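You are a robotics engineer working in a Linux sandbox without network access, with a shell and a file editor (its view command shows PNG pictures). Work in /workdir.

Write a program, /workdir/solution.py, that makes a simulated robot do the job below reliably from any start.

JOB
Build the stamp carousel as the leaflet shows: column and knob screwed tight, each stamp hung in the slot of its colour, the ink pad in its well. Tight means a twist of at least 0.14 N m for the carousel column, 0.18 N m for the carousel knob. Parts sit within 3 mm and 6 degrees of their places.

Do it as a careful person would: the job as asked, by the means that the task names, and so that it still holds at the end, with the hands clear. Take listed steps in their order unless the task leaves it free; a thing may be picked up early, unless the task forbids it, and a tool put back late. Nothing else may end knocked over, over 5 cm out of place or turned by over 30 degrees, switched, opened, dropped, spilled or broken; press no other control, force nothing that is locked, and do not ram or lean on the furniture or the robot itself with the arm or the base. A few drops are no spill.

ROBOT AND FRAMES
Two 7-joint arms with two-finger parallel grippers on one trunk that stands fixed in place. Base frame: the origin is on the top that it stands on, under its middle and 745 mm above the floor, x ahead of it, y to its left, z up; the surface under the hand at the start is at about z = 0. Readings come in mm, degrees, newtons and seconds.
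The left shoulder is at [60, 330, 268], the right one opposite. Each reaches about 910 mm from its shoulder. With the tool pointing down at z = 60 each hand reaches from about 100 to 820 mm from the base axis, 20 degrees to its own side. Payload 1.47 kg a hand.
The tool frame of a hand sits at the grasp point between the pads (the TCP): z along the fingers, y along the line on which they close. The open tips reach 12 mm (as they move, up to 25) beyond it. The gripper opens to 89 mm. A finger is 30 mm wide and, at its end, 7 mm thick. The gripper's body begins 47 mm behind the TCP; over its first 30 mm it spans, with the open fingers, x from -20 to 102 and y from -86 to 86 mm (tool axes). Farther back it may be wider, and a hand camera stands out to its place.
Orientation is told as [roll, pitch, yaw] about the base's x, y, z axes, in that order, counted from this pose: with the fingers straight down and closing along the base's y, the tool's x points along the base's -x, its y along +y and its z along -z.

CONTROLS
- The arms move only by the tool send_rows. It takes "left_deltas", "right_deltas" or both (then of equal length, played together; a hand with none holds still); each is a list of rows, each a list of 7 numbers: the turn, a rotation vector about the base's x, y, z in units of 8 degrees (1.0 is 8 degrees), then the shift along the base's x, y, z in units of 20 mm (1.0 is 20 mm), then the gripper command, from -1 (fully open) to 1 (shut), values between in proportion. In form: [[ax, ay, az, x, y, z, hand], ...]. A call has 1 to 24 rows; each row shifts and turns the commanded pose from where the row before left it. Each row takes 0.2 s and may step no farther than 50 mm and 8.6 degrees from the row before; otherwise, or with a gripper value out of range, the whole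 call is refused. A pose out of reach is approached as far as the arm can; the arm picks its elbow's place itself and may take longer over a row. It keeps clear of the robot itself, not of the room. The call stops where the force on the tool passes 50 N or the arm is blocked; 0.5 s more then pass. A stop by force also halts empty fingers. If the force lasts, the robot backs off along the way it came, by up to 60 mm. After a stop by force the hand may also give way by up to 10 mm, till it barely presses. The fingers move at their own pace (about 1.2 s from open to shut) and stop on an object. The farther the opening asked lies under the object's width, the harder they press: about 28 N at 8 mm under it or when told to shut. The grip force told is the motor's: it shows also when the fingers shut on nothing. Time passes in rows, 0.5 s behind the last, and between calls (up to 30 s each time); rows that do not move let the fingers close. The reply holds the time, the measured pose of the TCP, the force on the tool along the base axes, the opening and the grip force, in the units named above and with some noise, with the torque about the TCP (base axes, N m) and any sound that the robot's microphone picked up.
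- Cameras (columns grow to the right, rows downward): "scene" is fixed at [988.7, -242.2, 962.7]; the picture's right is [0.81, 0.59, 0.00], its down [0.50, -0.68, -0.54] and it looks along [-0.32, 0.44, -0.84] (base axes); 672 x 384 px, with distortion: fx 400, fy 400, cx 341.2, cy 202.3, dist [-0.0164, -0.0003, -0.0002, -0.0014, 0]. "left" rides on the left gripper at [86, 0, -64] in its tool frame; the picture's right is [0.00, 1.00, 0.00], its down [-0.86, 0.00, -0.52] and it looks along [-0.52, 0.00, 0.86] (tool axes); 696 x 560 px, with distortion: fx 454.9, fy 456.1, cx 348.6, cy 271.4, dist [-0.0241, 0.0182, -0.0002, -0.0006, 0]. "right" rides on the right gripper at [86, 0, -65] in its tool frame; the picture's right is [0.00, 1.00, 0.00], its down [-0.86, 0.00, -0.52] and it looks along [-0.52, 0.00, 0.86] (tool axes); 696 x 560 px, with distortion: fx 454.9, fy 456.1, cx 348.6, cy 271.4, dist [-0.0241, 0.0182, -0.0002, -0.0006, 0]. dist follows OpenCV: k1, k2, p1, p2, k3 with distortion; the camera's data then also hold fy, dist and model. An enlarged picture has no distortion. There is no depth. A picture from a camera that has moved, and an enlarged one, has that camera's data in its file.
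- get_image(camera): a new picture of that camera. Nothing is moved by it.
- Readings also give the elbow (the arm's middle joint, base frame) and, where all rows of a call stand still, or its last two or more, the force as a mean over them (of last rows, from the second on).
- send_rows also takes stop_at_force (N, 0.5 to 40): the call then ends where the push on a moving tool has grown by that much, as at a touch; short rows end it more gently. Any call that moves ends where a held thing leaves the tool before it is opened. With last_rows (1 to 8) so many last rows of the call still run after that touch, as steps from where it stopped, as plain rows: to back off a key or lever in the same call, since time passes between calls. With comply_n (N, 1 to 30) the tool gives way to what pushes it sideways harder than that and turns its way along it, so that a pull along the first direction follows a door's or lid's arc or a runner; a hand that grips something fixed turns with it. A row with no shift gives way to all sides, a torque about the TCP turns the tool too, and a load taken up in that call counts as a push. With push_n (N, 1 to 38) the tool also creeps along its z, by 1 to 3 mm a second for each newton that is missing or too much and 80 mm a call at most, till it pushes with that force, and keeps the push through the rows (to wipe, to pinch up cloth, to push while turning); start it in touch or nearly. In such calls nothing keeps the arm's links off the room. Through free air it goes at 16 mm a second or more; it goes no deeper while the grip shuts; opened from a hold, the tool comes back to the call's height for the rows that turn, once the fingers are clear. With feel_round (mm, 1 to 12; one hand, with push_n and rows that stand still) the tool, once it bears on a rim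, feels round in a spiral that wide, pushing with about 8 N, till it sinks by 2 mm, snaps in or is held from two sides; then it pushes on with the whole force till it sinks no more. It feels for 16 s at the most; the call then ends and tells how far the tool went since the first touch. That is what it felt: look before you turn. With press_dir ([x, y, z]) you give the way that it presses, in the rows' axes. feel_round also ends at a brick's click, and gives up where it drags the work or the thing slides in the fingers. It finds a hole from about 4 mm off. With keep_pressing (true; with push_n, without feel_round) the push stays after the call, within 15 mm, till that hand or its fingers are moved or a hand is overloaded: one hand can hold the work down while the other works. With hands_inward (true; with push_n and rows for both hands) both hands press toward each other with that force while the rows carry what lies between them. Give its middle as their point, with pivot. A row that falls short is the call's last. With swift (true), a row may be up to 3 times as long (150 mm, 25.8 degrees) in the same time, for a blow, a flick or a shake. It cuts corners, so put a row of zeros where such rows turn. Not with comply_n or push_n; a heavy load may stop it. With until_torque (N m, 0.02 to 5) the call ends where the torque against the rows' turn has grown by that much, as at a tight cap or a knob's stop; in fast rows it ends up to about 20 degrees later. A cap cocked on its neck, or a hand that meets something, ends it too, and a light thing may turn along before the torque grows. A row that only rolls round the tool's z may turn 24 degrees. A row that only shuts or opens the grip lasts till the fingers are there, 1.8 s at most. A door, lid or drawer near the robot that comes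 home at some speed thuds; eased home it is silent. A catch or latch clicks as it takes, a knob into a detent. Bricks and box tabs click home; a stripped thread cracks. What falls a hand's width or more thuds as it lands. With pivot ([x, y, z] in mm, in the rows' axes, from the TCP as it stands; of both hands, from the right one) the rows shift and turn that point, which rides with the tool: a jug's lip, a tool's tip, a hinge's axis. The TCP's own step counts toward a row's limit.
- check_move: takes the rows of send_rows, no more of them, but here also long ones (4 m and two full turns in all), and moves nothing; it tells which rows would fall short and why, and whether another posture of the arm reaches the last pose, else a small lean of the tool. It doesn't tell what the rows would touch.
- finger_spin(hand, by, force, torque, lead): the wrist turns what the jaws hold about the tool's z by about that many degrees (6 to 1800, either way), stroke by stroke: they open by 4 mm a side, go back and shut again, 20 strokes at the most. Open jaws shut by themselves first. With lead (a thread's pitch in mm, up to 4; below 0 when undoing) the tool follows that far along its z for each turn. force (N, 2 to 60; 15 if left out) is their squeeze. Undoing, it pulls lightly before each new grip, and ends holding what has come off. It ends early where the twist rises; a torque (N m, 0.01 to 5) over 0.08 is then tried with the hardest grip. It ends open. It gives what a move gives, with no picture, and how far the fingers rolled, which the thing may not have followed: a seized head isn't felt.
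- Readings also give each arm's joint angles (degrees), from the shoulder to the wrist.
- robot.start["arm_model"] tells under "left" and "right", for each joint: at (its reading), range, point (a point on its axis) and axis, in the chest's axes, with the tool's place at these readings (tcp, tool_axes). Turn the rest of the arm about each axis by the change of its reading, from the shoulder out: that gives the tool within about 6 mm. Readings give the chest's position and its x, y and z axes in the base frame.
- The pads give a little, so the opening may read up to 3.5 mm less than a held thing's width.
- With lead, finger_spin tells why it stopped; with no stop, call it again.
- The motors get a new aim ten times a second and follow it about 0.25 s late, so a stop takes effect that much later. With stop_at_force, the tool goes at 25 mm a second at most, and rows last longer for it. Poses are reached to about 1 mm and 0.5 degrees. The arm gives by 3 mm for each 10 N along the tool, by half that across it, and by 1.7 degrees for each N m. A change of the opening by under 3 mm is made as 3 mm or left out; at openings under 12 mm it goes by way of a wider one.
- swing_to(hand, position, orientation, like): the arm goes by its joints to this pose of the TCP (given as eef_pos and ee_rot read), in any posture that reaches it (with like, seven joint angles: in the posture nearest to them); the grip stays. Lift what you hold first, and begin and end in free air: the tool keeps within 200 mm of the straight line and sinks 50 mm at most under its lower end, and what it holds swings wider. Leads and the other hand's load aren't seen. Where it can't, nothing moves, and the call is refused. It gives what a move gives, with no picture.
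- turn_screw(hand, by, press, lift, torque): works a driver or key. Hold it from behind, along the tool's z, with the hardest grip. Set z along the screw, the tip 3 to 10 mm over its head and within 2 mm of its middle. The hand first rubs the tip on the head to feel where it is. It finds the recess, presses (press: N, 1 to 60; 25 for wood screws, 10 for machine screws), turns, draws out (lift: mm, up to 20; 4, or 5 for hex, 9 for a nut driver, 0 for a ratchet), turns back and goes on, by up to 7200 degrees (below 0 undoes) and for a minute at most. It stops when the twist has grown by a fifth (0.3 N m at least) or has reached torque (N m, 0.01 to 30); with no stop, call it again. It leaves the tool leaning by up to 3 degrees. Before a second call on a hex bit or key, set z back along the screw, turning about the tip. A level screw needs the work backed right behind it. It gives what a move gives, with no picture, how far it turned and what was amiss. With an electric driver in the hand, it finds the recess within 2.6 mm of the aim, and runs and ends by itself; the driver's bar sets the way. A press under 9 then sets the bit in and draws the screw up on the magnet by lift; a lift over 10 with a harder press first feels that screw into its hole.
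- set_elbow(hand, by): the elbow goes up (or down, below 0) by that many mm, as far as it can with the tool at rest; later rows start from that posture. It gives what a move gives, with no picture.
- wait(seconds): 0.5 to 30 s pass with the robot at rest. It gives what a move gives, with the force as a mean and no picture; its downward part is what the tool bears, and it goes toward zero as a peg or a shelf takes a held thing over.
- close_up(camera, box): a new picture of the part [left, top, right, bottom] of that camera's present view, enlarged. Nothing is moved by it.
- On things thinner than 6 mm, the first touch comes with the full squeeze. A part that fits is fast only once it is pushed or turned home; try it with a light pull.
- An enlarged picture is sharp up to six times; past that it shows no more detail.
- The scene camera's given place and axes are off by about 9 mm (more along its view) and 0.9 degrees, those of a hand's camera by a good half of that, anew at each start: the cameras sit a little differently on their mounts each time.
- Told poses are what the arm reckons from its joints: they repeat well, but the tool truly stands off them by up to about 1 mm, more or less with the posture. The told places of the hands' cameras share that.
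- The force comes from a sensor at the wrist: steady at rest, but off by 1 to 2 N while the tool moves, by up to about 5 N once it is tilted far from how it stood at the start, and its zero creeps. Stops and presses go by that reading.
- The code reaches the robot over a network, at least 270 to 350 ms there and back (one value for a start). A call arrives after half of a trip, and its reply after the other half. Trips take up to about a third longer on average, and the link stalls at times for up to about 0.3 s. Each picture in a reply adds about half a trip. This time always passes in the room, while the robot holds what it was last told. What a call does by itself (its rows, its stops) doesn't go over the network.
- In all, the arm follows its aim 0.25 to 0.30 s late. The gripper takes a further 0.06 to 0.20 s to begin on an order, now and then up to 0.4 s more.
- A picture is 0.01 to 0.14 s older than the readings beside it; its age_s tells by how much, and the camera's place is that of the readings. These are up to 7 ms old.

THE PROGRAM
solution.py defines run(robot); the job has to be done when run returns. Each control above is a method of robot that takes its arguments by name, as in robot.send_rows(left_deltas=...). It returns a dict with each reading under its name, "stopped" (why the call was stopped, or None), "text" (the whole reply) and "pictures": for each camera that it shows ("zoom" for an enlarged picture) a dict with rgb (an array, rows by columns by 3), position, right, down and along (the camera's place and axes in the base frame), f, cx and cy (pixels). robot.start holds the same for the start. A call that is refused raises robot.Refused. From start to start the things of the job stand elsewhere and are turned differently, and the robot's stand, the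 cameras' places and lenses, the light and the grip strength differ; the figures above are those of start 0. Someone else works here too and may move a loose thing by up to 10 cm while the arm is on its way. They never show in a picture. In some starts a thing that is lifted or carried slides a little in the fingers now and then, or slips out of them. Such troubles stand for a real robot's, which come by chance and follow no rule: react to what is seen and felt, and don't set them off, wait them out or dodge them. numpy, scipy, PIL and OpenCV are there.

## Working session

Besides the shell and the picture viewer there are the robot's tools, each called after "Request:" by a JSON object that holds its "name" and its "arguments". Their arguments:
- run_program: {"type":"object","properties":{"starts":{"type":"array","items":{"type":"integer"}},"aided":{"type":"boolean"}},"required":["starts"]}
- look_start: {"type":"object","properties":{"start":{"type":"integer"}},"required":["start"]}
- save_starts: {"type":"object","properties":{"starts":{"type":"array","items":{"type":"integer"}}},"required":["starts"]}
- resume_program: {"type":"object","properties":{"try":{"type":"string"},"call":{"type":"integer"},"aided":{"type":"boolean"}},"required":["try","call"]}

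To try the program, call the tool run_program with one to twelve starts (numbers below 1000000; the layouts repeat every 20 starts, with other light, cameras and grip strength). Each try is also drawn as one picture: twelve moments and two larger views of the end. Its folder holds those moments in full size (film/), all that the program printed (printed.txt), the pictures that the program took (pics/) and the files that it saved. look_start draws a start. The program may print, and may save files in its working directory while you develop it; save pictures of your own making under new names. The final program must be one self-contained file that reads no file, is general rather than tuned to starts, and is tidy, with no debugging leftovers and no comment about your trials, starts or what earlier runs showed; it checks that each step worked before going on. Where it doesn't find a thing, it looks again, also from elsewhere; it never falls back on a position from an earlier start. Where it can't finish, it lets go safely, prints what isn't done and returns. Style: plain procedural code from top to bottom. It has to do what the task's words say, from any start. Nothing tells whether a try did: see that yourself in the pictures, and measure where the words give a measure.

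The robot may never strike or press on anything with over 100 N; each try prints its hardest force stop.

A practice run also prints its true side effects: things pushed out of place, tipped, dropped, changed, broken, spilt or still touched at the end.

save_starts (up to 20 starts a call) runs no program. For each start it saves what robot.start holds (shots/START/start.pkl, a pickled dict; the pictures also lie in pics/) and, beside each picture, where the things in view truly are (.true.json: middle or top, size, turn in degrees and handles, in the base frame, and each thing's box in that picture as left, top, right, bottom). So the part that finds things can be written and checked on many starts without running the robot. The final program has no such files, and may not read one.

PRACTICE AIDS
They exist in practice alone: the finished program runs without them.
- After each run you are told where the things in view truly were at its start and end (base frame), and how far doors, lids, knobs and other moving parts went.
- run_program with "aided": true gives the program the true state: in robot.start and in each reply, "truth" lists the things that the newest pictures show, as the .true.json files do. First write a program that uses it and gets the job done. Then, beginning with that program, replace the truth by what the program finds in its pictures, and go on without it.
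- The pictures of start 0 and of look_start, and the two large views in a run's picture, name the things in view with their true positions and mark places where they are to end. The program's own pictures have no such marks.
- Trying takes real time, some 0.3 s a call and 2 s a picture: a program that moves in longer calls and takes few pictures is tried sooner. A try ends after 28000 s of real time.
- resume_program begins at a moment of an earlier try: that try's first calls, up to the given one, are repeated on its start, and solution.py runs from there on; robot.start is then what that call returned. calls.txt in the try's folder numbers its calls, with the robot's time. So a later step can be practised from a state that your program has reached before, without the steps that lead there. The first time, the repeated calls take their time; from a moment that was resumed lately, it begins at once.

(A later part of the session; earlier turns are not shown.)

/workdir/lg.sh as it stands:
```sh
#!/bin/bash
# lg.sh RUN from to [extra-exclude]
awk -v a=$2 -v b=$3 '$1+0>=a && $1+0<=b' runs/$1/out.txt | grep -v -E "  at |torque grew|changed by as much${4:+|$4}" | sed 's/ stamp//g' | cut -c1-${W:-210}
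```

Request:
{"name": "run_program", "arguments": {"starts": [102,113,117,251,214,232,220,107,236,103], "aided": true}}

```text
start 102: the program ran to its end; ended at 1218 s after 574 calls; force stops 0; side effects: none; picture: runs/031_start102/film.png
truly, at the start (base frame, mm): stamp carousel base middle [553.0, 268.0, 16.0], turned 10.0 degrees; bearing ring middle [590.0, 20.0, 21.0], turned 0.0 degrees; red office stamp middle [577.0, 532.0, 38.0], turned -155.0 degrees; orange office stamp middle [705.0, 608.0, 30.0], turned 177.0 degrees; yellow office stamp middle [749.0, 525.0, 13.0], turned -89.0 degrees; green office stamp middle [437.0, 592.0, 38.0], turned -56.0 degrees; teal office stamp middle [451.0, 466.0, 38.0], turned 59.0 degrees; blue office stamp middle [584.0, 483.0, 38.0], turned -172.0 degrees; purple office stamp middle [603.0, 726.0, 13.0], turned -167.0 degrees; pink office stamp middle [711.0, 690.0, 30.0], turned -21.0 degrees; slotted wheel middle [472.0, -103.0, 22.0], turned 100.0 degrees; spacer sleeve middle [587.0, -223.0, 8.0], turned 64.0 degrees; clip dish middle [701.0, -114.0, 13.0], turned -167.0 degrees; blue ink pad tin middle [487.0, 672.0, 18.0], turned 110.0 degrees; carousel column middle [435.0, 20.0, 67.0], turned 0.0 degrees; carousel knob middle [603.0, -101.0, 24.0], turned -169.0 degrees
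truly, at the end (base frame, mm): stamp carousel base middle [553.0, 268.0, 16.0], turned 10.0 degrees; red office stamp middle [518.0, 203.0, 73.0], turned 87.0 degrees; orange office stamp middle [556.0, 225.0, 73.0], turned -92.0 degrees; yellow office stamp middle [566.0, 270.0, 73.0], turned -152.0 degrees; green office stamp middle [544.0, 308.0, 73.0], turned -63.0 degrees; teal office stamp middle [500.0, 317.0, 73.0], turned 143.0 degrees; blue office stamp middle [463.0, 293.0, 73.0], turned 76.0 degrees; purple office stamp middle [453.0, 251.0, 73.0], turned 82.0 degrees; pink office stamp middle [476.0, 214.0, 73.0], turned 20.0 degrees; slotted wheel middle [509.0, 260.0, 90.0], turned 9.0 degrees; clip dish middle [508.0, 261.0, 128.0], turned -175.0 degrees; blue ink pad tin middle [640.0, 263.0, 22.0], turned 10.0 degrees; carousel knob middle [509.0, 261.0, 141.0], turned -149.0 degrees; stamp board middle [540.0, 555.0, 4.0], turned 90.0 degrees; stamp carousel leaflet middle [259.0, 251.0, 133.0], turned 86.0 degrees; yellow t-shirt middle [229.0, 674.0, 30.0], its own corners (two of the hem, then the upper outer ends) [[247.0, 771.0, 6.0], [305.0, 621.0, 7.0], [265.0, 631.0, 6.0], [185.0, 754.0, 9.0]], the middle of its top edge [222.0, 646.0, 8.0], 22% lying open
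dish: stopped in row 11 (left hand): the held thing left the tool; the commanded pose is now the measured one
red stamp: stopped in row 9 (left hand): the held thing left the tool; the commanded pose is now the measured one
pad: the pad slipped out of the fingers
The carousel is built.

start 113: the program ran to its end; ended at 693 s after 272 calls; force stops 0; side effects: none; picture: runs/031_start113/film.png
truly, at the start (base frame, mm): stamp carousel base middle [575.0, 268.0, 16.0], turned 91.0 degrees; bearing ring middle [590.0, 20.0, 21.0], turned 0.0 degrees; red office stamp middle [579.0, 662.0, 38.0], turned 145.0 degrees; orange office stamp middle [559.0, 491.0, 38.0], turned -13.0 degrees; yellow office stamp middle [632.0, 474.0, 38.0], turned 9.0 degrees; green office stamp middle [599.0, 579.0, 38.0], turned -58.0 degrees; teal office stamp middle [670.0, 529.0, 38.0], turned 63.0 degrees; blue office stamp middle [451.0, 660.0, 38.0], turned -131.0 degrees; purple office stamp middle [362.0, 627.0, 30.0], turned -136.0 degrees; pink office stamp middle [752.0, 628.0, 13.0], turned 85.0 degrees; slotted wheel middle [488.0, -194.0, 21.0], turned -4.0 degrees; spacer sleeve middle [609.0, -36.0, 16.0], turned -129.0 degrees; clip dish middle [630.0, -140.0, 15.0], turned 0.0 degrees; blue ink pad tin middle [424.0, 482.0, 18.0], turned 172.0 degrees; carousel column middle [435.0, 20.0, 67.0], turned 0.0 degrees; carousel knob middle [747.0, -171.0, 16.0], turned -26.0 degrees
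truly, at the end (base frame, mm): stamp carousel base middle [575.0, 268.0, 16.0], turned 91.0 degrees; red office stamp middle [579.0, 662.0, 38.0], turned 145.0 degrees; orange office stamp middle [559.0, 491.0, 38.0], turned -13.0 degrees; yellow office stamp middle [632.0, 474.0, 38.0], turned 9.0 degrees; green office stamp middle [599.0, 579.0, 38.0], turned -58.0 degrees; teal office stamp middle [670.0, 529.0, 38.0], turned 63.0 degrees; blue office stamp middle [451.0, 660.0, 38.0], turned -131.0 degrees; purple office stamp middle [362.0, 627.0, 30.0], turned -136.0 degrees; pink office stamp middle [752.0, 628.0, 13.0], turned 85.0 degrees; slotted wheel middle [576.0, 222.0, 90.0], turned 92.0 degrees; clip dish middle [576.0, 222.0, 128.0], turned 46.0 degrees; blue ink pad tin middle [424.0, 482.0, 18.0], turned 172.0 degrees; carousel column middle [576.0, 223.0, 78.0], turned 27.0 degrees; carousel knob middle [720.0, -134.0, 16.0], turned -31.0 degrees; stamp board middle [540.0, 555.0, 4.0], turned 90.0 degrees; stamp carousel leaflet middle [266.0, 240.0, 133.0], turned 87.0 degrees
knob: the fingers did not get hold of the knob
knob: the fingers did not get hold of the knob
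knob: the fingers did not get hold of the knob
knob: the fingers did not get hold of the knob
knob: the fingers did not get hold of the knob
knob: the fingers did not get hold of the knob
Not done: knob, yellow stamp, green stamp, teal stamp, blue stamp, purple stamp, pink stamp, red stamp, orange stamp, pad.

start 117: the program ran to its end; ended at 1164 s after 524 calls; force stops 0; side effects: none; picture: runs/031_start117/film.png
truly, at the start (base frame, mm): stamp carousel base middle [588.0, 238.0, 16.0], turned 31.0 degrees; bearing ring middle [590.0, 20.0, 21.0], turned 0.0 degrees; red office stamp middle [708.0, 677.0, 30.0], turned 127.0 degrees; orange office stamp middle [633.0, 601.0, 38.0], turned 23.0 degrees; yellow office stamp middle [508.0, 643.0, 38.0], turned 67.0 degrees; green office stamp middle [745.0, 568.0, 13.0], turned -97.0 degrees; teal office stamp middle [654.0, 485.0, 38.0], turned 49.0 degrees; blue office stamp middle [714.0, 492.0, 30.0], turned -77.0 degrees; purple office stamp middle [645.0, 555.0, 38.0], turned 90.0 degrees; pink office stamp middle [568.0, 593.0, 38.0], turned -57.0 degrees; slotted wheel middle [472.0, -103.0, 22.0], turned 100.0 degrees; spacer sleeve middle [573.0, -224.0, 8.0], turned -5.0 degrees; clip dish middle [666.0, -191.0, 14.0], turned 0.0 degrees; blue ink pad tin middle [410.0, 543.0, 18.0], turned -166.0 degrees; carousel column middle [435.0, 20.0, 67.0], turned 0.0 degrees; carousel knob middle [636.0, -132.0, 24.0], turned -13.0 degrees
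truly, at the end (base frame, mm): stamp carousel base middle [588.0, 238.0, 16.0], turned 31.0 degrees; red office stamp middle [585.0, 163.0, 74.0], turned -109.0 degrees; orange office stamp middle [607.0, 204.0, 73.0], turned -18.0 degrees; yellow office stamp middle [597.0, 248.0, 73.0], turned 103.0 degrees; green office stamp middle [560.0, 270.0, 73.0], turned -20.0 degrees; teal office stamp middle [518.0, 260.0, 73.0], turned -21.0 degrees; blue office stamp middle [492.0, 225.0, 73.0], turned -178.0 degrees; purple office stamp middle [502.0, 181.0, 73.0], turned 45.0 degrees; pink office stamp middle [540.0, 157.0, 73.0], turned -172.0 degrees; slotted wheel middle [550.0, 214.0, 90.0], turned 35.0 degrees; clip dish middle [550.0, 215.0, 128.0], turned 125.0 degrees; blue ink pad tin middle [672.0, 264.0, 22.0], turned -149.0 degrees; carousel knob middle [550.0, 214.0, 141.0], turned 61.0 degrees; stamp board middle [540.0, 555.0, 4.0], turned 90.0 degrees; stamp carousel leaflet middle [260.0, 245.0, 133.0], turned 90.0 degrees; yellow t-shirt middle [229.0, 674.0, 30.0], its own corners (two of the hem, then the upper outer ends) [[247.0, 771.0, 6.0], [305.0, 621.0, 7.0], [265.0, 631.0, 6.0], [185.0, 754.0, 9.0]], the middle of its top edge [222.0, 646.0, 8.0], 22% lying open
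blue stamp: stopped in row 4 (left hand): the held thing left the tool; the commanded pose is now the measured one
The carousel is built.

start 251: the program ran to its end; ended at 1490 s after 695 calls; force stops 0; side effects: none; picture: runs/031_start251/film.png
truly, at the start (base frame, mm): stamp carousel base middle [596.0, 206.0, 16.0], turned -166.0 degrees; bearing ring middle [590.0, 20.0, 21.0], turned 0.0 degrees; red office stamp middle [576.0, 503.0, 38.0], turned 27.0 degrees; orange office stamp middle [749.0, 573.0, 13.0], turned 106.0 degrees; yellow office stamp middle [547.0, 713.0, 30.0], turned -31.0 degrees; green office stamp middle [513.0, 573.0, 38.0], turned -26.0 degrees; teal office stamp middle [401.0, 473.0, 38.0], turned 9.0 degrees; blue office stamp middle [452.0, 528.0, 38.0], turned -124.0 degrees; purple office stamp middle [587.0, 599.0, 38.0], turned -50.0 degrees; pink office stamp middle [523.0, 644.0, 38.0], turned -78.0 degrees; slotted wheel middle [477.0, -181.0, 22.0], turned -62.0 degrees; spacer sleeve middle [510.0, 20.0, 16.0], turned 0.0 degrees; clip dish middle [638.0, -130.0, 15.0], turned 166.0 degrees; blue ink pad tin middle [669.0, 705.0, 14.0], turned -81.0 degrees; carousel column middle [435.0, 20.0, 67.0], turned 0.0 degrees; carousel knob middle [676.0, -64.0, 24.0], turned -27.0 degrees
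truly, at the end (base frame, mm): stamp carousel base middle [596.0, 206.0, 16.0], turned -166.0 degrees; red office stamp middle [627.0, 272.0, 73.0], turned -64.0 degrees; orange office stamp middle [592.0, 246.0, 73.0], turned -102.0 degrees; yellow office stamp middle [584.0, 203.0, 73.0], turned 87.0 degrees; teal office stamp middle [655.0, 160.0, 73.0], turned -97.0 degrees; blue office stamp middle [691.0, 185.0, 73.0], turned 173.0 degrees; purple office stamp middle [697.0, 230.0, 73.0], turned -55.0 degrees; pink office stamp middle [670.0, 266.0, 73.0], turned -125.0 degrees; slotted wheel middle [640.0, 217.0, 90.0], turned -166.0 degrees; clip dish middle [640.0, 217.0, 128.0], turned 113.0 degrees; blue ink pad tin middle [562.0, 684.0, 32.0], turned 99.0 degrees; carousel knob middle [640.0, 217.0, 141.0], turned -154.0 degrees; stamp board middle [540.0, 555.0, 4.0], turned 90.0 degrees; stamp carousel leaflet middle [261.0, 257.0, 133.0], turned 88.0 degrees; yellow t-shirt middle [229.0, 674.0, 30.0], its own corners (two of the hem, then the upper outer ends) [[247.0, 771.0, 6.0], [305.0, 621.0, 7.0], [265.0, 631.0, 6.0], [185.0, 754.0, 9.0]], the middle of its top edge [222.0, 646.0, 8.0], 22% lying open; grey felt basket middle [242.0, 675.0, 15.0], turned 90.0 degrees
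ring: the ring slipped out of the fingers
knob: stopped in row 5 (left hand): the held thing left the tool; the commanded pose is now the measured one
knob: stopped in row 6 (left hand): the held thing left the tool; the commanded pose is now the measured one
pink stamp: the pink stamp is not seen in its place
purple stamp: stopped in row 9 (left hand): the held thing left the tool; the commanded pose is now the measured one
yellow stamp: stopped in row 12 (left hand): the held thing left the tool; the commanded pose is now the measured one
pad: stopped in row 20 (left hand): the held thing left the tool; the commanded pose is now the measured one
pad: the hands cannot get at the pad
pad: the hands cannot get at the pad
pad: the hands cannot get at the pad
pad: the hands cannot get at the pad
pad: the hands cannot get at the pad
pad: the hands cannot get at the pad
pad: the hands cannot get at the pad
pad: the hands cannot get at the pad
pad: the hands cannot get at the pad
pad: the hands cannot get at the pad
pad: the hands cannot get at the pad
Not done: pad.

start 214: the program ran to its end; ended at 1063 s after 484 calls; force stops 0; side effects: none; picture: runs/031_start214/film.png
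truly, at the start (base frame, mm): stamp carousel base middle [551.0, 262.0, 16.0], turned 4.0 degrees; bearing ring middle [590.0, 20.0, 21.0], turned 0.0 degrees; red office stamp middle [528.0, 703.0, 30.0], turned 133.0 degrees; orange office stamp middle [651.0, 737.0, 13.0], turned 174.0 degrees; yellow office stamp middle [469.0, 660.0, 38.0], turned 46.0 degrees; green office stamp middle [567.0, 516.0, 38.0], turned -162.0 degrees; teal office stamp middle [572.0, 628.0, 38.0], turned -151.0 degrees; blue office stamp middle [705.0, 546.0, 30.0], turned 128.0 degrees; purple office stamp middle [649.0, 622.0, 38.0], turned -80.0 degrees; pink office stamp middle [598.0, 692.0, 30.0], turned -76.0 degrees; slotted wheel middle [472.0, -103.0, 22.0], turned 100.0 degrees; spacer sleeve middle [601.0, -222.0, 8.0], turned -8.0 degrees; clip dish middle [650.0, -115.0, 15.0], turned 18.0 degrees; blue ink pad tin middle [421.0, 529.0, 18.0], turned -135.0 degrees; carousel column middle [435.0, 20.0, 67.0], turned 0.0 degrees; carousel knob middle [670.0, -47.0, 24.0], turned 77.0 degrees
truly, at the end (base frame, mm): stamp carousel base middle [551.0, 262.0, 16.0], turned 4.0 degrees; red office stamp middle [514.0, 201.0, 73.0], turned 39.0 degrees; orange office stamp middle [552.0, 224.0, 73.0], turned -5.0 degrees; yellow office stamp middle [565.0, 267.0, 73.0], turned 21.0 degrees; green office stamp middle [543.0, 306.0, 73.0], turned -125.0 degrees; teal office stamp middle [500.0, 315.0, 73.0], turned 97.0 degrees; blue office stamp middle [462.0, 294.0, 73.0], turned 75.0 degrees; purple office stamp middle [451.0, 253.0, 73.0], turned -102.0 degrees; pink office stamp middle [472.0, 215.0, 73.0], turned -53.0 degrees; slotted wheel middle [507.0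, 259.0, 90.0], turned 7.0 degrees; clip dish middle [507.0, 260.0, 128.0], turned 33.0 degrees; blue ink pad tin middle [638.0, 248.0, 22.0], turned -176.0 degrees; carousel knob middle [507.0, 260.0, 141.0], turned 78.0 degrees; stamp board middle [540.0, 555.0, 4.0], turned 90.0 degrees; stamp carousel leaflet middle [261.0, 248.0, 133.0], turned 92.0 degrees; yellow t-shirt middle [229.0, 674.0, 30.0], its own corners (two of the hem, then the upper outer ends) [[247.0, 771.0, 6.0], [305.0, 621.0, 7.0], [265.0, 631.0, 6.0], [185.0, 754.0, 9.0]], the middle of its top edge [222.0, 646.0, 8.0], 22% lying open
sleeve: stopped in row 3 (right hand): the held thing left the tool; the commanded pose is now the measured one
sleeve: stopped in row 8 (left hand): the held thing left the tool; the commanded pose is now the measured one
orange stamp: stopped in row 5 (left hand): the held thing left the tool; the commanded pose is now the measured one
The carousel is built.

start 232: the program ran to its end; ended at 1105 s after 514 calls; force stops 0; side effects: none; picture: runs/031_start232/film.png
truly, at the start (base frame, mm): stamp carousel base middle [551.0, 267.0, 16.0], turned -27.0 degrees; bearing ring middle [590.0, 20.0, 21.0], turned 0.0 degrees; red office stamp middle [568.0, 667.0, 38.0], turned 7.0 degrees; orange office stamp middle [440.0, 576.0, 38.0], turned 40.0 degrees; yellow office stamp middle [458.0, 728.0, 13.0], turned -5.0 degrees; green office stamp middle [516.0, 648.0, 38.0], turned 111.0 degrees; teal office stamp middle [494.0, 552.0, 38.0], turned -137.0 degrees; blue office stamp middle [664.0, 658.0, 38.0], turned 106.0 degrees; purple office stamp middle [636.0, 574.0, 38.0], turned 123.0 degrees; pink office stamp middle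 [708.0, 519.0, 30.0], turned 12.0 degrees; slotted wheel middle [556.0, -195.0, 21.0], turned 7.0 degrees; spacer sleeve middle [533.0, -16.0, 16.0], turned 85.0 degrees; clip dish middle [622.0, -53.0, 15.0], turned 105.0 degrees; blue ink pad tin middle [415.0, 496.0, 18.0], turned 118.0 degrees; carousel column middle [435.0, 20.0, 67.0], turned 0.0 degrees; carousel knob middle [698.0, -146.0, 16.0], turned -159.0 degrees
truly, at the end (base frame, mm): stamp carousel base middle [551.0, 267.0, 16.0], turned -27.0 degrees; red office stamp middle [486.0, 237.0, 73.0], turned 40.0 degrees; orange office stamp middle [530.0, 232.0, 73.0], turned -46.0 degrees; yellow office stamp middle [562.0, 262.0, 73.0], turned -143.0 degrees; green office stamp middle [564.0, 306.0, 73.0], turned 101.0 degrees; teal office stamp middle [536.0, 340.0, 73.0], turned -103.0 degrees; blue office stamp middle [493.0, 343.0, 73.0], turned 6.0 degrees; purple office stamp middle [460.0, 312.0, 73.0], turned 7.0 degrees; pink office stamp middle [457.0, 269.0, 73.0], turned 9.0 degrees; slotted wheel middle [511.0, 287.0, 90.0], turned -26.0 degrees; clip dish middle [511.0, 287.0, 128.0], turned 174.0 degrees; blue ink pad tin middle [617.0, 212.0, 22.0], turned 153.0 degrees; carousel knob middle [511.0, 288.0, 141.0], turned -75.0 degrees; stamp board middle [540.0, 555.0, 4.0], turned 90.0 degrees; stamp carousel leaflet middle [256.0, 269.0, 133.0], turned 89.0 degrees; yellow t-shirt middle [229.0, 674.0, 30.0], its own corners (two of the hem, then the upper outer ends) [[247.0, 771.0, 6.0], [305.0, 621.0, 7.0], [265.0, 631.0, 6.0], [185.0, 754.0, 9.0]], the middle of its top edge [222.0, 646.0, 8.0], 22% lying open
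green stamp: the green stamp slipped out of the fingers
yellow stamp: stopped in row 10 (left hand): the held thing left the tool; the commanded pose is now the measured one
The carousel is built.

start 220: the program ran to its end; ended at 3248 s after 1677 calls; force stops 0; side effects: none; picture: runs/031_start220/film.png
truly, at the start (base frame, mm): stamp carousel base middle [540.0, 200.0, 16.0], turned 14.0 degrees; bearing ring middle [590.0, 20.0, 21.0], turned 0.0 degrees; red office stamp middle [514.0, 671.0, 38.0], turned 34.0 degrees; orange office stamp middle [712.0, 521.0, 30.0], turned -7.0 degrees; yellow office stamp middle [437.0, 673.0, 38.0], turned -40.0 degrees; green office stamp middle [708.0, 667.0, 30.0], turned -165.0 degrees; teal office stamp middle [754.0, 565.0, 13.0], turned -73.0 degrees; blue office stamp middle [499.0, 523.0, 38.0], turned -56.0 degrees; purple office stamp middle [580.0, 673.0, 38.0], turned 159.0 degrees; pink office stamp middle [552.0, 542.0, 38.0], turned 40.0 degrees; slotted wheel middle [472.0, -103.0, 22.0], turned 100.0 degrees; spacer sleeve middle [654.0, -38.0, 16.0], turned -65.0 degrees; clip dish middle [610.0, -121.0, 15.0], turned 68.0 degrees; blue ink pad tin middle [417.0, 579.0, 18.0], turned -110.0 degrees; carousel column middle [435.0, 20.0, 67.0], turned 0.0 degrees; carousel knob middle [718.0, -182.0, 16.0], turned 54.0 degrees
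truly, at the end (base frame, mm): stamp carousel base middle [540.0, 200.0, 16.0], turned 13.0 degrees; red office stamp middle [511.0, 132.0, 73.0], turned 19.0 degrees; orange office stamp middle [547.0, 160.0, 73.0], turned -87.0 degrees; yellow office stamp middle [553.0, 204.0, 73.0], turned -56.0 degrees; green office stamp middle [527.0, 239.0, 73.0], turned 46.0 degrees; blue office stamp middle [447.0, 219.0, 73.0], turned -116.0 degrees; purple office stamp middle [442.0, 176.0, 73.0], turned 140.0 degrees; pink office stamp middle [467.0, 142.0, 73.0], turned 69.0 degrees; slotted wheel middle [497.0, 190.0, 90.0], turned 14.0 degrees; clip dish middle [497.0, 190.0, 128.0], turned 76.0 degrees; blue ink pad tin middle [702.0, 383.0, 25.0], turned -10.0 degrees; carousel column middle [496.0, 190.0, 78.0], turned 19.0 degrees; carousel knob middle [496.0, 190.0, 141.0], turned 97.0 degrees; stamp board middle [540.0, 555.0, 4.0], turned 90.0 degrees; stamp carousel leaflet middle [263.0, 257.0, 133.0], turned 87.0 degrees; yellow t-shirt middle [229.0, 674.0, 30.0], its own corners (two of the hem, then the upper outer ends) [[247.0, 771.0, 6.0], [305.0, 621.0, 7.0], [265.0, 631.0, 6.0], [185.0, 754.0, 9.0]], the middle of its top edge [222.0, 646.0, 8.0], 22% lying open
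sleeve: the fingers did not get hold of the sleeve
red stamp: stopped in row 13 (left hand): the held thing left the tool; the commanded pose is now the measured one
red stamp: the red stamp slipped out of the fingers
teal stamp: the teal stamp slipped out of the fingers
pad: the pad could not be brought into the left hand
pad: the pad slipped out of the fingers
pad: stopped in row 14 (left hand): the held thing left the tool; the commanded pose is now the measured one
pad: the pad could not be brought into the left hand
pad: stopped in row 1 (left hand): the held thing left the tool; the commanded pose is now the measured one
pad: the pad could not be brought into the left hand
pad: the pad slipped out of the fingers
pad: stopped in row 3 (left hand): the held thing left the tool; the commanded pose is now the measured one
pad: stopped in row 3 (left hand): the held thing left the tool; the commanded pose is now the measured one
pad: stopped in row 1 (left hand): the held thing left the tool; the commanded pose is now the measured one
pad: the pad slipped out of the fingers
pad: stopped in row 5 (left hand): the held thing left the tool; the commanded pose is now the measured one
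Not done: pad.

start 107: the program ran to its end; ended at 947 s after 432 calls; force stops 0; side effects: none; picture: runs/031_start107/film.png
truly, at the start (base frame, mm): stamp carousel base middle [536.0, 253.0, 16.0], turned -132.0 degrees; bearing ring middle [590.0, 20.0, 21.0], turned 0.0 degrees; red office stamp middle [714.0, 686.0, 30.0], turned -68.0 degrees; orange office stamp middle [710.0, 520.0, 30.0], turned -51.0 degrees; yellow office stamp middle [424.0, 545.0, 38.0], turned 7.0 degrees; green office stamp middle [509.0, 638.0, 38.0], turned -156.0 degrees; teal office stamp middle [628.0, 581.0, 38.0], turned 155.0 degrees; blue office stamp middle [407.0, 626.0, 38.0], turned -115.0 degrees; purple office stamp middle [678.0, 594.0, 38.0], turned 170.0 degrees; pink office stamp middle [602.0, 665.0, 38.0], turned 122.0 degrees; slotted wheel middle [503.0, -153.0, 22.0], turned 175.0 degrees; spacer sleeve middle [710.0, -12.0, 8.0], turned 157.0 degrees; clip dish middle [644.0, -204.0, 12.0], turned -4.0 degrees; blue ink pad tin middle [445.0, 484.0, 18.0], turned -101.0 degrees; carousel column middle [435.0, 20.0, 67.0], turned 0.0 degrees; carousel knob middle [632.0, -74.0, 24.0], turned 0.0 degrees
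truly, at the end (base frame, mm): stamp carousel base middle [536.0, 253.0, 16.0], turned -132.0 degrees; red office stamp middle [524.0, 326.0, 73.0], turned -122.0 degrees; orange office stamp middle [510.0, 284.0, 73.0], turned -63.0 degrees; yellow office stamp middle [528.0, 244.0, 73.0], turned 23.0 degrees; green office stamp middle [568.0, 228.0, 73.0], turned 85.0 degrees; teal office stamp middle [608.0, 246.0, 73.0], turned 82.0 degrees; blue office stamp middle [625.0, 288.0, 73.0], turned -158.0 degrees; purple office stamp middle [606.0, 328.0, 73.0], turned 143.0 degrees; pink office stamp middle [565.0, 344.0, 73.0], turned -175.0 degrees; slotted wheel middle [566.0, 286.0, 90.0], turned -133.0 degrees; clip dish middle [566.0, 286.0, 128.0], turned 148.0 degrees; blue ink pad tin middle [466.0, 203.0, 22.0], turned 49.0 degrees; carousel knob middle [566.0, 286.0, 141.0], turned 5.0 degrees; stamp board middle [542.0, 556.0, 4.0], turned 95.0 degrees; stamp carousel leaflet middle [256.0, 242.0, 133.0], turned 89.0 degrees; yellow t-shirt middle [229.0, 674.0, 30.0], its own corners (two of the hem, then the upper outer ends) [[247.0, 771.0, 6.0], [305.0, 621.0, 7.0], [265.0, 631.0, 6.0], [185.0, 754.0, 9.0]], the middle of its top edge [222.0, 646.0, 8.0], 22% lying open
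The carousel is built.

start 236: the program ran to its end; ended at 1183 s after 527 calls; force stops 0; side effects: none; picture: runs/031_start236/film.png
truly, at the start (base frame, mm): stamp carousel base middle [569.0, 228.0, 16.0], turned -156.0 degrees; bearing ring middle [590.0, 20.0, 21.0], turned 0.0 degrees; red office stamp middle [587.0, 512.0, 38.0], turned -170.0 degrees; orange office stamp middle [747.0, 530.0, 13.0], turned 105.0 degrees; yellow office stamp middle [642.0, 627.0, 38.0], turned -148.0 degrees; green office stamp middle [737.0, 465.0, 13.0], turned -55.0 degrees; teal office stamp middle [658.0, 714.0, 30.0], turned 115.0 degrees; blue office stamp middle [426.0, 517.0, 38.0], turned -112.0 degrees; purple office stamp middle [706.0, 583.0, 30.0], turned -168.0 degrees; pink office stamp middle [750.0, 647.0, 13.0], turned -104.0 degrees; slotted wheel middle [472.0, -103.0, 22.0], turned 100.0 degrees; spacer sleeve middle [475.0, 15.0, 16.0], turned -96.0 degrees; clip dish middle [618.0, -201.0, 12.0], turned 44.0 degrees; blue ink pad tin middle [487.0, 695.0, 15.0], turned 154.0 degrees; carousel column middle [435.0, 20.0, 67.0], turned 0.0 degrees; carousel knob middle [680.0, -57.0, 24.0], turned 173.0 degrees
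truly, at the end (base frame, mm): stamp carousel base middle [569.0, 228.0, 16.0], turned -156.0 degrees; red office stamp middle [587.0, 299.0, 73.0], turned 108.0 degrees; orange office stamp middle [557.0, 268.0, 73.0], turned 68.0 degrees; yellow office stamp middle [557.0, 223.0, 73.0], turned -66.0 degrees; green office stamp middle [589.0, 194.0, 73.0], turned -11.0 degrees; teal office stamp middle [632.0, 195.0, 73.0], turned -165.0 degrees; blue office stamp middle [665.0, 226.0, 73.0], turned -162.0 degrees; purple office stamp middle [663.0, 270.0, 73.0], turned -159.0 degrees; pink office stamp middle [632.0, 301.0, 73.0], turned 157.0 degrees; slotted wheel middle [610.0, 247.0, 90.0], turned -156.0 degrees; clip dish middle [611.0, 246.0, 128.0], turned 166.0 degrees; blue ink pad tin middle [484.0, 213.0, 22.0], turned 24.0 degrees; carousel knob middle [610.0, 247.0, 141.0], turned 170.0 degrees; stamp board middle [540.0, 555.0, 4.0], turned 90.0 degrees; stamp carousel leaflet middle [266.0, 245.0, 133.0], turned 90.0 degrees; yellow t-shirt middle [229.0, 674.0, 30.0], its own corners (two of the hem, then the upper outer ends) [[247.0, 771.0, 6.0], [305.0, 621.0, 7.0], [265.0, 631.0, 6.0], [185.0, 754.0, 9.0]], the middle of its top edge [222.0, 646.0, 8.0], 22% lying open
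The carousel is built.

start 103: the program ran to its end; ended at 1179 s after 518 calls; force stops 0; side effects: none; picture: runs/031_start103/film.png
truly, at the start (base frame, mm): stamp carousel base middle [599.0, 270.0, 16.0], turned -81.0 degrees; bearing ring middle [574.0, 25.0, 21.0], turned 6.0 degrees; red office stamp middle [564.0, 706.0, 30.0], turned -142.0 degrees; orange office stamp middle [629.0, 722.0, 13.0], turned 1.0 degrees; yellow office stamp middle [631.0, 627.0, 38.0], turned -118.0 degrees; green office stamp middle [710.0, 658.0, 30.0], turned -120.0 degrees; teal office stamp middle [474.0, 731.0, 13.0], turned -173.0 degrees; blue office stamp middle [521.0, 493.0, 38.0], turned -139.0 degrees; purple office stamp middle [487.0, 595.0, 38.0], turned 119.0 degrees; pink office stamp middle [628.0, 513.0, 38.0], turned -140.0 degrees; slotted wheel middle [482.0, -195.0, 22.0], turned -149.0 degrees; spacer sleeve middle [495.0, 17.0, 16.0], turned 6.0 degrees; clip dish middle [671.0, -143.0, 15.0], turned 101.0 degrees; blue ink pad tin middle [413.0, 587.0, 18.0], turned 173.0 degrees; carousel column middle [420.0, 9.0, 67.0], turned 6.0 degrees; carousel knob middle [678.0, -63.0, 24.0], turned 22.0 degrees
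truly, at the end (base frame, mm): stamp carousel base middle [599.0, 270.0, 16.0], turned -81.0 degrees; red office stamp middle [536.0, 307.0, 73.0], turned -135.0 degrees; orange office stamp middle [558.0, 269.0, 73.0], turned 29.0 degrees; yellow office stamp middle [600.0, 257.0, 73.0], turned 130.0 degrees; green office stamp middle [638.0, 280.0, 73.0], turned -4.0 degrees; teal office stamp middle [649.0, 324.0, 73.0], turned -19.0 degrees; blue office stamp middle [626.0, 360.0, 73.0], turned -100.0 degrees; purple office stamp middle [584.0, 371.0, 73.0], turned 6.0 degrees; pink office stamp middle [546.0, 350.0, 73.0], turned 167.0 degrees; slotted wheel middle [591.0, 315.0, 90.0], turned -82.0 degrees; clip dish middle [592.0, 315.0, 128.0], turned -129.0 degrees; blue ink pad tin middle [592.0, 183.0, 22.0], turned 99.0 degrees; carousel knob middle [591.0, 315.0, 141.0], turned 35.0 degrees; stamp board middle [540.0, 555.0, 4.0], turned 90.0 degrees; stamp carousel leaflet middle [255.0, 254.0, 133.0], turned 90.0 degrees; yellow t-shirt middle [229.0, 674.0, 30.0], its own corners (two of the hem, then the upper outer ends) [[247.0, 771.0, 6.0], [305.0, 621.0, 7.0], [265.0, 631.0, 6.0], [185.0, 754.0, 9.0]], the middle of its top edge [222.0, 646.0, 8.0], 22% lying open
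The carousel is built.
```

```bash
cd /workdir
n=$(grep -n "plan knob" runs/031_start113/out.txt | head -1 | cut -d: -f2 | cut -d' ' -f1); W=190 ./lg.sh 031_start113 $n 230 "found" | head -40; grep "found <knob" runs/031_start113/out.txt | head -12
```

```text
168 404s in place? <dish [575.7 222.3 122.7] t0.3>160 y90.6> 0.98 0.86 1.83 [0.5 -0.5 1.7] E[-0.4 0.3 1.7] t0 y46.0
168 404s plan knob relay right [0 20 13.20 7] 55 4.89 [738.8 -184.2 48.0] [-120.00 [47.6 -27.5 0.0]]
172 417s seen <knob [743.4 -177.1 39.2] t180.0>72 y177.8> 1.08 was <knob [746.1 -171.4 39.2] t180.0>11 y-180.0> E[-3.6 -6.1 7.2] t180 y-26.0
175 427s missed 0.00 True 0.00
177 430s TROUBLE the fingers did not get hold of the knob
179 435s plan knob relay right [0 20 13.20 7] -45 3.99 [732.4 -170.8 49.6] [-30.00 [-22.5 -39.0 0.0]]
182 447s doubt <knob [743.4 -177.1 39.2] t180.0>72 y177.8> [<knob [743.6 -176.1 39.2] t180.0>-10 y177.8> 0.13] E[-3.6 -6.1 7.2] t180 y-26.0
183 447s seen <knob [765.6 -186.2 31.2] t180.0>-154 y177.7> 0.18 was <knob [743.4 -177.1 39.2] t180.0>72 y177.8> E[18.6 -15.2 -0.8] t180 y-26.0
185 453s doubt <knob [743.4 -177.1 39.2] t180.0>72 y177.8> [<knob [747.3 -177.4 31.2] t180.0>19 y177.9> 0.27] E[-3.6 -6.1 7.2] t180 y-26.0
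185 453s plan knob relay right [20 31 27.40 8.50] 15 1.65 [739.5 -167.3 41.3] [-180.00 [-0.0 -15.0 0.0]]
188 461s seen <knob [746.2 -171.4 39.2] t180.0>-121 y179.6> 1.06 was <knob [743.7 -167.3 -0.0] t0.0>151 y0.7> E[-0.8 -0.4 7.2] t180 y-26.0
188 461s plan knob relay right [20 31 27.40 8.50] 55 7.80 [734.6 -164.7 36.0] [150.00 [-27.5 -47.6 0.0]]
191 470s seen <knob [742.1 -167.9 39.2] t180.0>-47 y179.6> 1.08 was <knob [746.2 -171.4 39.2] t180.0>-121 y179.6> E[-4.9 3.1 7.2] t180 y-26.0
194 478s missed 0.00 True 14.00
196 481s TROUBLE the fingers did not get hold of the knob
198 486s plan knob relay right [20 31 27.40 8.50] 55 10.72 [730.5 -161.2 36.0] [150.00 [-27.5 -47.6 0.0]]
199 491s    >> set_elbow right hand out of reach, approached as far as the arm can: row 1
202 493s seen <knob [747.3 -168.7 39.2] t180.0>-46 y-179.5> 1.06 was <knob [742.1 -167.9 39.2] t180.0>-47 y179.6> E[-4.7 2.3 7.2] t180 y-29.0
205 502s missed 0.00 True 14.00
207 506s TROUBLE the fingers did not get hold of the knob
209 511s plan knob relay right [0 20 13.20 7] -45 3.90 [740.9 -179.8 49.6] [60.00 [39.0 -22.5 0.0]]
212 522s doubt <teal [670.6 527.8 8.0] t0.0>66 y-4.7> [<teal [674.5 582.3 8.0] t0.0>-62 y-4.7> 0.29] E[0.6 -1.2 -0.0] t0 y63.0
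212 522s doubt <knob [747.3 -168.7 39.2] t180.0>-46 y-179.5> [<knob [751.9 -155.4 31.2] t180.0>-50 y-179.6> 0.12] E[-9.7 3.3 7.2] t180 y-33.0
213 522s seen <knob [751.0 -156.5 31.2] t180.0>-29 y-179.7> 0.12 was <knob [747.3 -168.7 39.2] t180.0>-46 y-179.5> E[-6.0 15.5 -0.8] t180 y-33.0
216 534s doubt <knob [747.3 -168.7 39.2] t180.0>-46 y-179.5> [<knob [748.0 -170.9 39.2] t180.0>-115 y-179.6> 0.24] E[-9.7 3.3 7.2] t180 y-33.0
216 534s plan knob relay right [20 31 27.40 8.50] 15 1.25 [749.5 -169.2 41.3] [-165.00 [3.9 -14.5 0.0]]
219 541s seen <knob [756.7 -172.5 39.2] t180.0>-101 y-179.9> 1.08 was <knob [753.6 -168.1 -0.0] t0.0>172 y0.5> E[-0.3 -0.5 7.2] t180 y-33.0
219 541s plan knob relay right [0 20 13.20 7] -45 4.07 [750.3 -183.5 49.6] [60.00 [39.0 -22.5 0.0]]
222 554s doubt <yellow [632.4 473.3 8.0] t0.0>122 y5.9> [<yellow [633.4 542.9 8.0] t0.0>19 y5.9> 0.31] E[0.4 -0.7 -0.0] t0 y9.0
222 554s doubt <teal [670.6 527.8 8.0] t0.0>66 y-4.7> [<teal [674.0 583.0 8.0] t0.0>-21 y-4.7> 0.32] E[0.6 -1.2 -0.0] t0 y63.0
223 554s seen <knob [756.7 -174.3 39.2] t180.0>158 y169.1> 0.39 was <knob [756.7 -172.5 39.2] t180.0>-101 y-179.9> E[-0.3 -2.3 7.2] t180 y-33.0
226 565s plan knob relay right [20 31 27.40 8.50] 15 1.24 [749.5 -169.6 41.3] [-165.00 [3.9 -14.5 0.0]]
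229 571s seen <knob [756.5 -172.4 39.2] t180.0>-129 y-180.0> 1.07 was <knob [753.6 -168.5 -0.0] t0.0>153 y0.3> E[-0.5 -0.4 7.2] t180 y-33.0
229 571s plan knob relay right [0 20 13.20 7] -45 3.95 [745.5 -166.1 49.6] [-30.00 [-22.5 -39.0 0.0]]
33 82s found <knob [746.1 -171.4 39.2] t180.0>11 y-180.0> 0.67 E[-0.9 -0.4 7.2] t180 y-26.0
172 417s found <knob [743.4 -177.1 39.2] t180.0>72 y177.8> 1.00 E[-3.6 -6.1 7.2] t180 y-26.0
185 453s found <knob [743.7 -167.3 -0.0] t0.0>151 y0.7> 0.88 E[-3.3 3.7 -0.0] t180 y-26.0
188 461s found <knob [746.2 -171.4 39.2] t180.0>-121 y179.6> 1.00 E[-0.8 -0.4 7.2] t180 y-26.0
191 470s found <knob [742.1 -167.9 39.2] t180.0>-47 y179.6> 1.00 E[-4.9 3.1 7.2] t180 y-26.0
202 493s found <knob [747.3 -168.7 39.2] t180.0>-46 y-179.5> 1.00 E[-4.7 2.3 7.2] t180 y-29.0
216 534s found <knob [753.6 -168.1 -0.0] t0.0>172 y0.5> 0.78 E[-3.4 3.9 -0.0] t180 y-33.0
219 541s found <knob [756.7 -172.5 39.2] t180.0>-101 y-179.9> 1.00 E[-0.3 -0.5 7.2] t180 y-33.0
226 565s found <knob [753.6 -168.5 -0.0] t0.0>153 y0.3> 0.82 E[-3.4 3.5 -0.0] t180 y-33.0
229 571s found <knob [756.5 -172.4 39.2] t180.0>-129 y-180.0> 1.00 E[-0.5 -0.4 7.2] t180 y-33.0
233 584s found <knob [752.8 -170.4 36.4] t179.2>14 y-178.8> 1.00 E[-4.0 1.7 4.4] t180 y-33.0
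237 601s found <knob [753.6 -180.0 39.2] t180.0>83 y179.6> 1.00 E[-3.4 -8.0 7.2] t180 y-33.0
```

```bash
cd /workdir && n=$(grep "plan pad" runs/031_start220/out.txt | head -1 | cut -d' ' -f1); echo $n; W=200 ./lg.sh 031_start220 $n $((n+150)) "found <(wheel|base)" | head -70
```

```text
529
529 1128s in place? <teal [482.9 244.6 43.8] t0.5>-55 y103.1> 1.00 0.47 1.49 [0.1 -1.2 0.8] E[0.1 0.4 0.8] t0 y-120.0
529 1128s found <teal [482.9 244.6 43.8] t0.5>-55 y103.1> 1.00 E[0.1 0.4 0.8] t0 y-120.0
529 1128s plan pad relay left [0 20 51 -2] 0 2.92 [415.4 578.4 42.9] [159.65 [0.0 0.0 -0.0]]
532 1132s seen <pad [416.1 579.0 8.0] t0.0>-22 y-110.4> 1.23 was <pad [415.4 578.4 8.0] t0.0>-5 y-110.4> E[-0.9 -0.0 0.0] t0 y-111.0
532 1132s found <pad [416.1 579.0 8.0] t0.0>-22 y-110.4> 1.00 E[-0.9 -0.0 0.0] t0 y-111.0
535 1140s gripped pad 0.00 50.80 22.00
537 1142s rest <pad [534.0 598.0 0.0] t0.0>2 y-69.9> 4.56 [-160.00 [0.0 -0.3 0.0]]
539 1146s held <pad [-0.7 0.1 34.5] t179.2>15 y89.9> 0.95 was <pad [-0.8 -0.4 35.5] t179.7>18 y89.9> E[-0.9 -0.1 0.6] t0 y-70.0
541 1152s touch 35.40 <pad [533.7 598.5 9.0] t0.3>-141 y-69.8> [-0.5 -0.2 0.1]
544 1156s plan pad relay left [0 20 77 -2] 0 0.87 [533.6 598.4 37.7] [-69.84 [0.2 -0.3 0.0]]
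547 1160s seen <pad [534.5 598.2 8.0] t0.0>99 y-69.7> 1.23 was <pad [533.7 598.5 9.0] t0.3>-141 y-69.8> E[-0.5 -0.8 0.0] t0 y-70.0
547 1160s found <pad [534.5 598.2 8.0] t0.0>99 y-69.7> 1.00 E[-0.5 -0.8 0.0] t0 y-70.0
550 1168s gripped pad 0.00 76.90 22.30
552 1171s rest <pad [534.0 598.0 0.0] t0.0>92 y-159.8> 4.20 [-160.00 [0.3 0.0 -0.0]]
554 1176s held <pad [0.5 0.2 27.4] t179.3>-16 y179.9> 0.95 was <pad [0.3 -0.4 28.8] t179.7>-72 y179.8> E[-0.9 -0.6 1.0] t0 y-160.0
556 1181s touch 34.40 <pad [534.0 598.2 9.6] t0.4>-109 y-160.1> [-0.9 -0.4 0.5]
559 1185s plan pad relay left [0 20 77 -2] 0 0.63 [533.9 598.0 38.3] [-160.06 [0.4 -0.1 0.0]]
562 1187s seen <pad [533.8 597.8 8.0] t0.0>10 y-160.2> 1.22 was <pad [534.0 598.2 9.6] t0.4>-109 y-160.1> E[-1.2 -0.2 0.0] t0 y-160.0
562 1187s found <pad [533.8 597.8 8.0] t0.0>10 y-160.2> 1.00 E[-1.2 -0.2 0.0] t0 y-160.0
565 1195s gripped pad 0.00 77.20 22.30
567 1198s rest <pad [572.0 580.0 0.0] t0.0>-97 y-160.4> 4.56 [-160.00 [-0.2 0.0 0.0]]
569 1201s held <pad [0.1 -0.1 27.5] t179.5>34 y-179.8> 0.92 was <pad [0.4 -0.4 29.7] t179.8>117 y-179.6> E[-0.1 -0.3 1.5] t0 y-160.0
571 1206s touch 35.90 <pad [572.2 580.2 10.3] t0.5>53 y-159.9> [-0.6 -0.4 0.6]
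574 1210s plan pad relay left [0 20 77 -2] 0 0.32 [572.4 580.4 38.9] [-159.89 [-0.4 0.3 0.0]]
577 1212s seen <pad [572.2 580.2 8.0] t0.0>17 y-159.7> 1.23 was <pad [572.2 580.2 10.3] t0.5>53 y-159.9> E[-0.8 0.2 0.0] t0 y-160.0
577 1212s found <pad [572.2 580.2 8.0] t0.0>17 y-159.7> 1.00 E[-0.8 0.2 0.0] t0 y-160.0
580 1220s gripped pad 0.00 76.90 22.70
582 1223s rest <pad [536.0 558.0 0.0] t0.0>-7 y-160.0> 4.57 [-160.00 [-0.0 -0.2 0.0]]
584 1226s held <pad [0.2 0.3 28.2] t179.3>13 y-180.0> 0.94 was <pad [-0.0 0.1 29.4] t179.8>27 y180.0> E[-0.8 -0.5 0.6] t0 y-160.0
586 1231s touch 35.00 <pad [536.4 558.6 9.1] t0.1>-10 y-160.2> [-0.8 -0.7 0.0]
589 1235s plan pad relay left [0 20 77 -2] 0 0.30 [536.5 558.6 37.8] [-160.21 [0.0 0.1 -0.0]]
592 1237s seen <pad [536.1 558.5 8.0] t0.0>16 y-160.1> 1.20 was <pad [536.4 558.6 9.1] t0.1>-10 y-160.2> E[-0.9 -0.5 0.0] t0 y-160.0
592 1237s found <pad [536.1 558.5 8.0] t0.0>16 y-160.1> 1.00 E[-0.9 -0.5 0.0] t0 y-160.0
595 1245s gripped pad 0.00 76.90 22.60
597 1247s rest <pad [616.0 496.0 0.0] t0.0>16 y-160.0> 4.62 [-160.00 [0.0 -0.0 0.0]]
599 1251s held <pad [0.8 -0.0 28.0] t179.6>8 y179.9> 0.96 was <pad [0.3 0.3 29.8] t180.0>4 y180.0> E[-0.6 -0.3 1.3] t0 y-160.0
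601 1256s touch 35.50 <pad [616.4 496.2 9.7] t0.1>141 y-160.0> [-0.6 -0.3 0.1]
604 1260s plan pad relay left [0 20 77 -2] 0 0.82 [616.4 496.2 38.4] [-160.01 [-0.0 -0.0 0.0]]
607 1262s seen <pad [616.6 496.1 8.0] t0.0>15 y-160.0> 1.23 was <pad [616.4 496.2 9.7] t0.1>141 y-160.0> E[-0.4 0.1 0.0] t0 y-160.0
607 1262s found <pad [616.6 496.1 8.0] t0.0>15 y-160.0> 1.00 E[-0.4 0.1 0.0] t0 y-160.0
610 1270s gripped pad 0.00 76.90 22.40
612 1273s rest <pad [576.0 496.0 0.0] t0.0>-70 y-159.9> 4.49 [-160.00 [-0.1 -0.0 0.0]]
614 1276s held <pad [0.2 0.2 28.4] t179.5>29 y179.9> 0.93 was <pad [-0.3 0.0 29.7] t179.9>90 y179.9> E[0.1 -0.5 1.3] t0 y-160.0
616 1281s touch 34.70 <pad [576.8 496.2 9.5] t0.2>-110 y-159.7> [-0.7 0.0 0.9]
619 1285s plan pad relay left [0 20 77 -2] 0 0.58 [576.8 496.1 38.2] [-159.72 [0.1 -0.1 0.0]]
622 1287s seen <pad [575.9 495.9 8.0] t0.0>14 y-159.7> 1.24 was <pad [576.8 496.2 9.5] t0.2>-110 y-159.7> E[-1.1 -0.1 0.0] t0 y-160.0
622 1287s found <pad [575.9 495.9 8.0] t0.0>14 y-159.7> 1.00 E[-1.1 -0.1 0.0] t0 y-160.0
625 1295s gripped pad 0.00 76.90 22.70
627 1298s rest <pad [528.0 496.0 0.0] t0.0>-160 y-160.0> 4.47 [-160.00 [-0.1 0.2 0.0]]
629 1301s held <pad [0.8 0.1 28.1] t179.7>32 y180.0> 0.94 was <pad [-0.1 0.4 29.5] t179.8>180 y180.0> E[-0.2 0.3 1.2] t0 y-160.0
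631 1306s touch 35.30 <pad [528.9 496.1 9.6] t0.1>-22 y-160.0> [-0.2 0.2 -0.1]
634 1310s plan pad relay left [0 20 77 -2] 0 0.48 [529.0 496.1 38.2] [-159.96 [0.0 0.1 -0.0]]
637 1312s seen <pad [528.6 495.5 8.0] t0.0>16 y-159.9> 1.23 was <pad [528.9 496.1 9.6] t0.1>-22 y-160.0> E[-0.4 -0.5 0.0] t0 y-160.0
637 1312s found <pad [528.6 495.5 8.0] t0.0>16 y-159.9> 1.00 E[-0.4 -0.5 0.0] t0 y-160.0
640 1320s gripped pad 0.00 76.90 23.10
642 1322s rest <pad [582.0 536.0 0.0] t0.0>121 y-159.9> 4.63 [-160.00 [0.4 0.3 -0.0]]
644 1326s held <pad [-0.4 0.1 27.9] t179.4>-39 y-180.0> 0.96 was <pad [-0.8 -0.2 29.2] t179.5>-101 y179.9> E[-0.8 -0.1 1.4] t0 y-160.0
646 1331s touch 35.10 <pad [582.1 535.8 9.4] t0.3>14 y-160.0> [-0.6 -0.5 0.1]
649 1335s plan pad relay left [0 20 77 -2] 0 0.30 [582.2 535.9 38.0] [-160.02 [-0.1 0.3 0.0]]
652 1336s seen <pad [581.7 535.5 8.0] t0.0>14 y-159.9> 1.23 was <pad [582.1 535.8 9.4] t0.3>14 y-160.0> E[-1.3 -0.5 0.0] t0 y-160.0
652 1336s found <pad [581.7 535.5 8.0] t0.0>14 y-159.9> 1.00 E[-1.3 -0.5 0.0] t0 y-160.0
655 1345s gripped pad 0.00 76.90 22.20
657 1348s rest <pad [612.0 600.0 0.0] t0.0>155 y-159.8> 4.76 [-160.00 [0.2 0.4 -0.0]]
659 1350s held <pad [0.3 0.1 28.6] t179.7>-58 y179.9> 0.95 was <pad [-0.2 0.2 29.8] t179.6>-135 y179.8> E[-0.8 -0.3 1.0] t0 y-160.0
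661 1356s touch 35.90 <pad [612.1 599.9 9.4] t0.1>29 y-159.9> [0.2 -0.1 0.1]
664 1360s plan pad relay left [0 20 77 -2] 0 0.30 [612.1 600.0 38.1] [-159.85 [-0.1 0.1 0.0]]
667 1362s seen <pad [611.6 599.5 8.0] t0.0>15 y-159.9> 1.23 was <pad [612.1 599.9 9.4] t0.1>29 y-159.9> E[-1.4 -0.5 0.0] t0 y-160.0
667 1362s found <pad [611.6 599.5 8.0] t0.0>15 y-159.9> 1.00 E[-1.4 -0.5 0.0] t0 y-160.0
670 1370s gripped pad 0.00 76.90 22.60
672 1373s rest <pad [622.0 540.0 0.0] t0.0>-43 y-159.9> 4.92 [-160.00 [-0.3 -0.3 0.0]]
```

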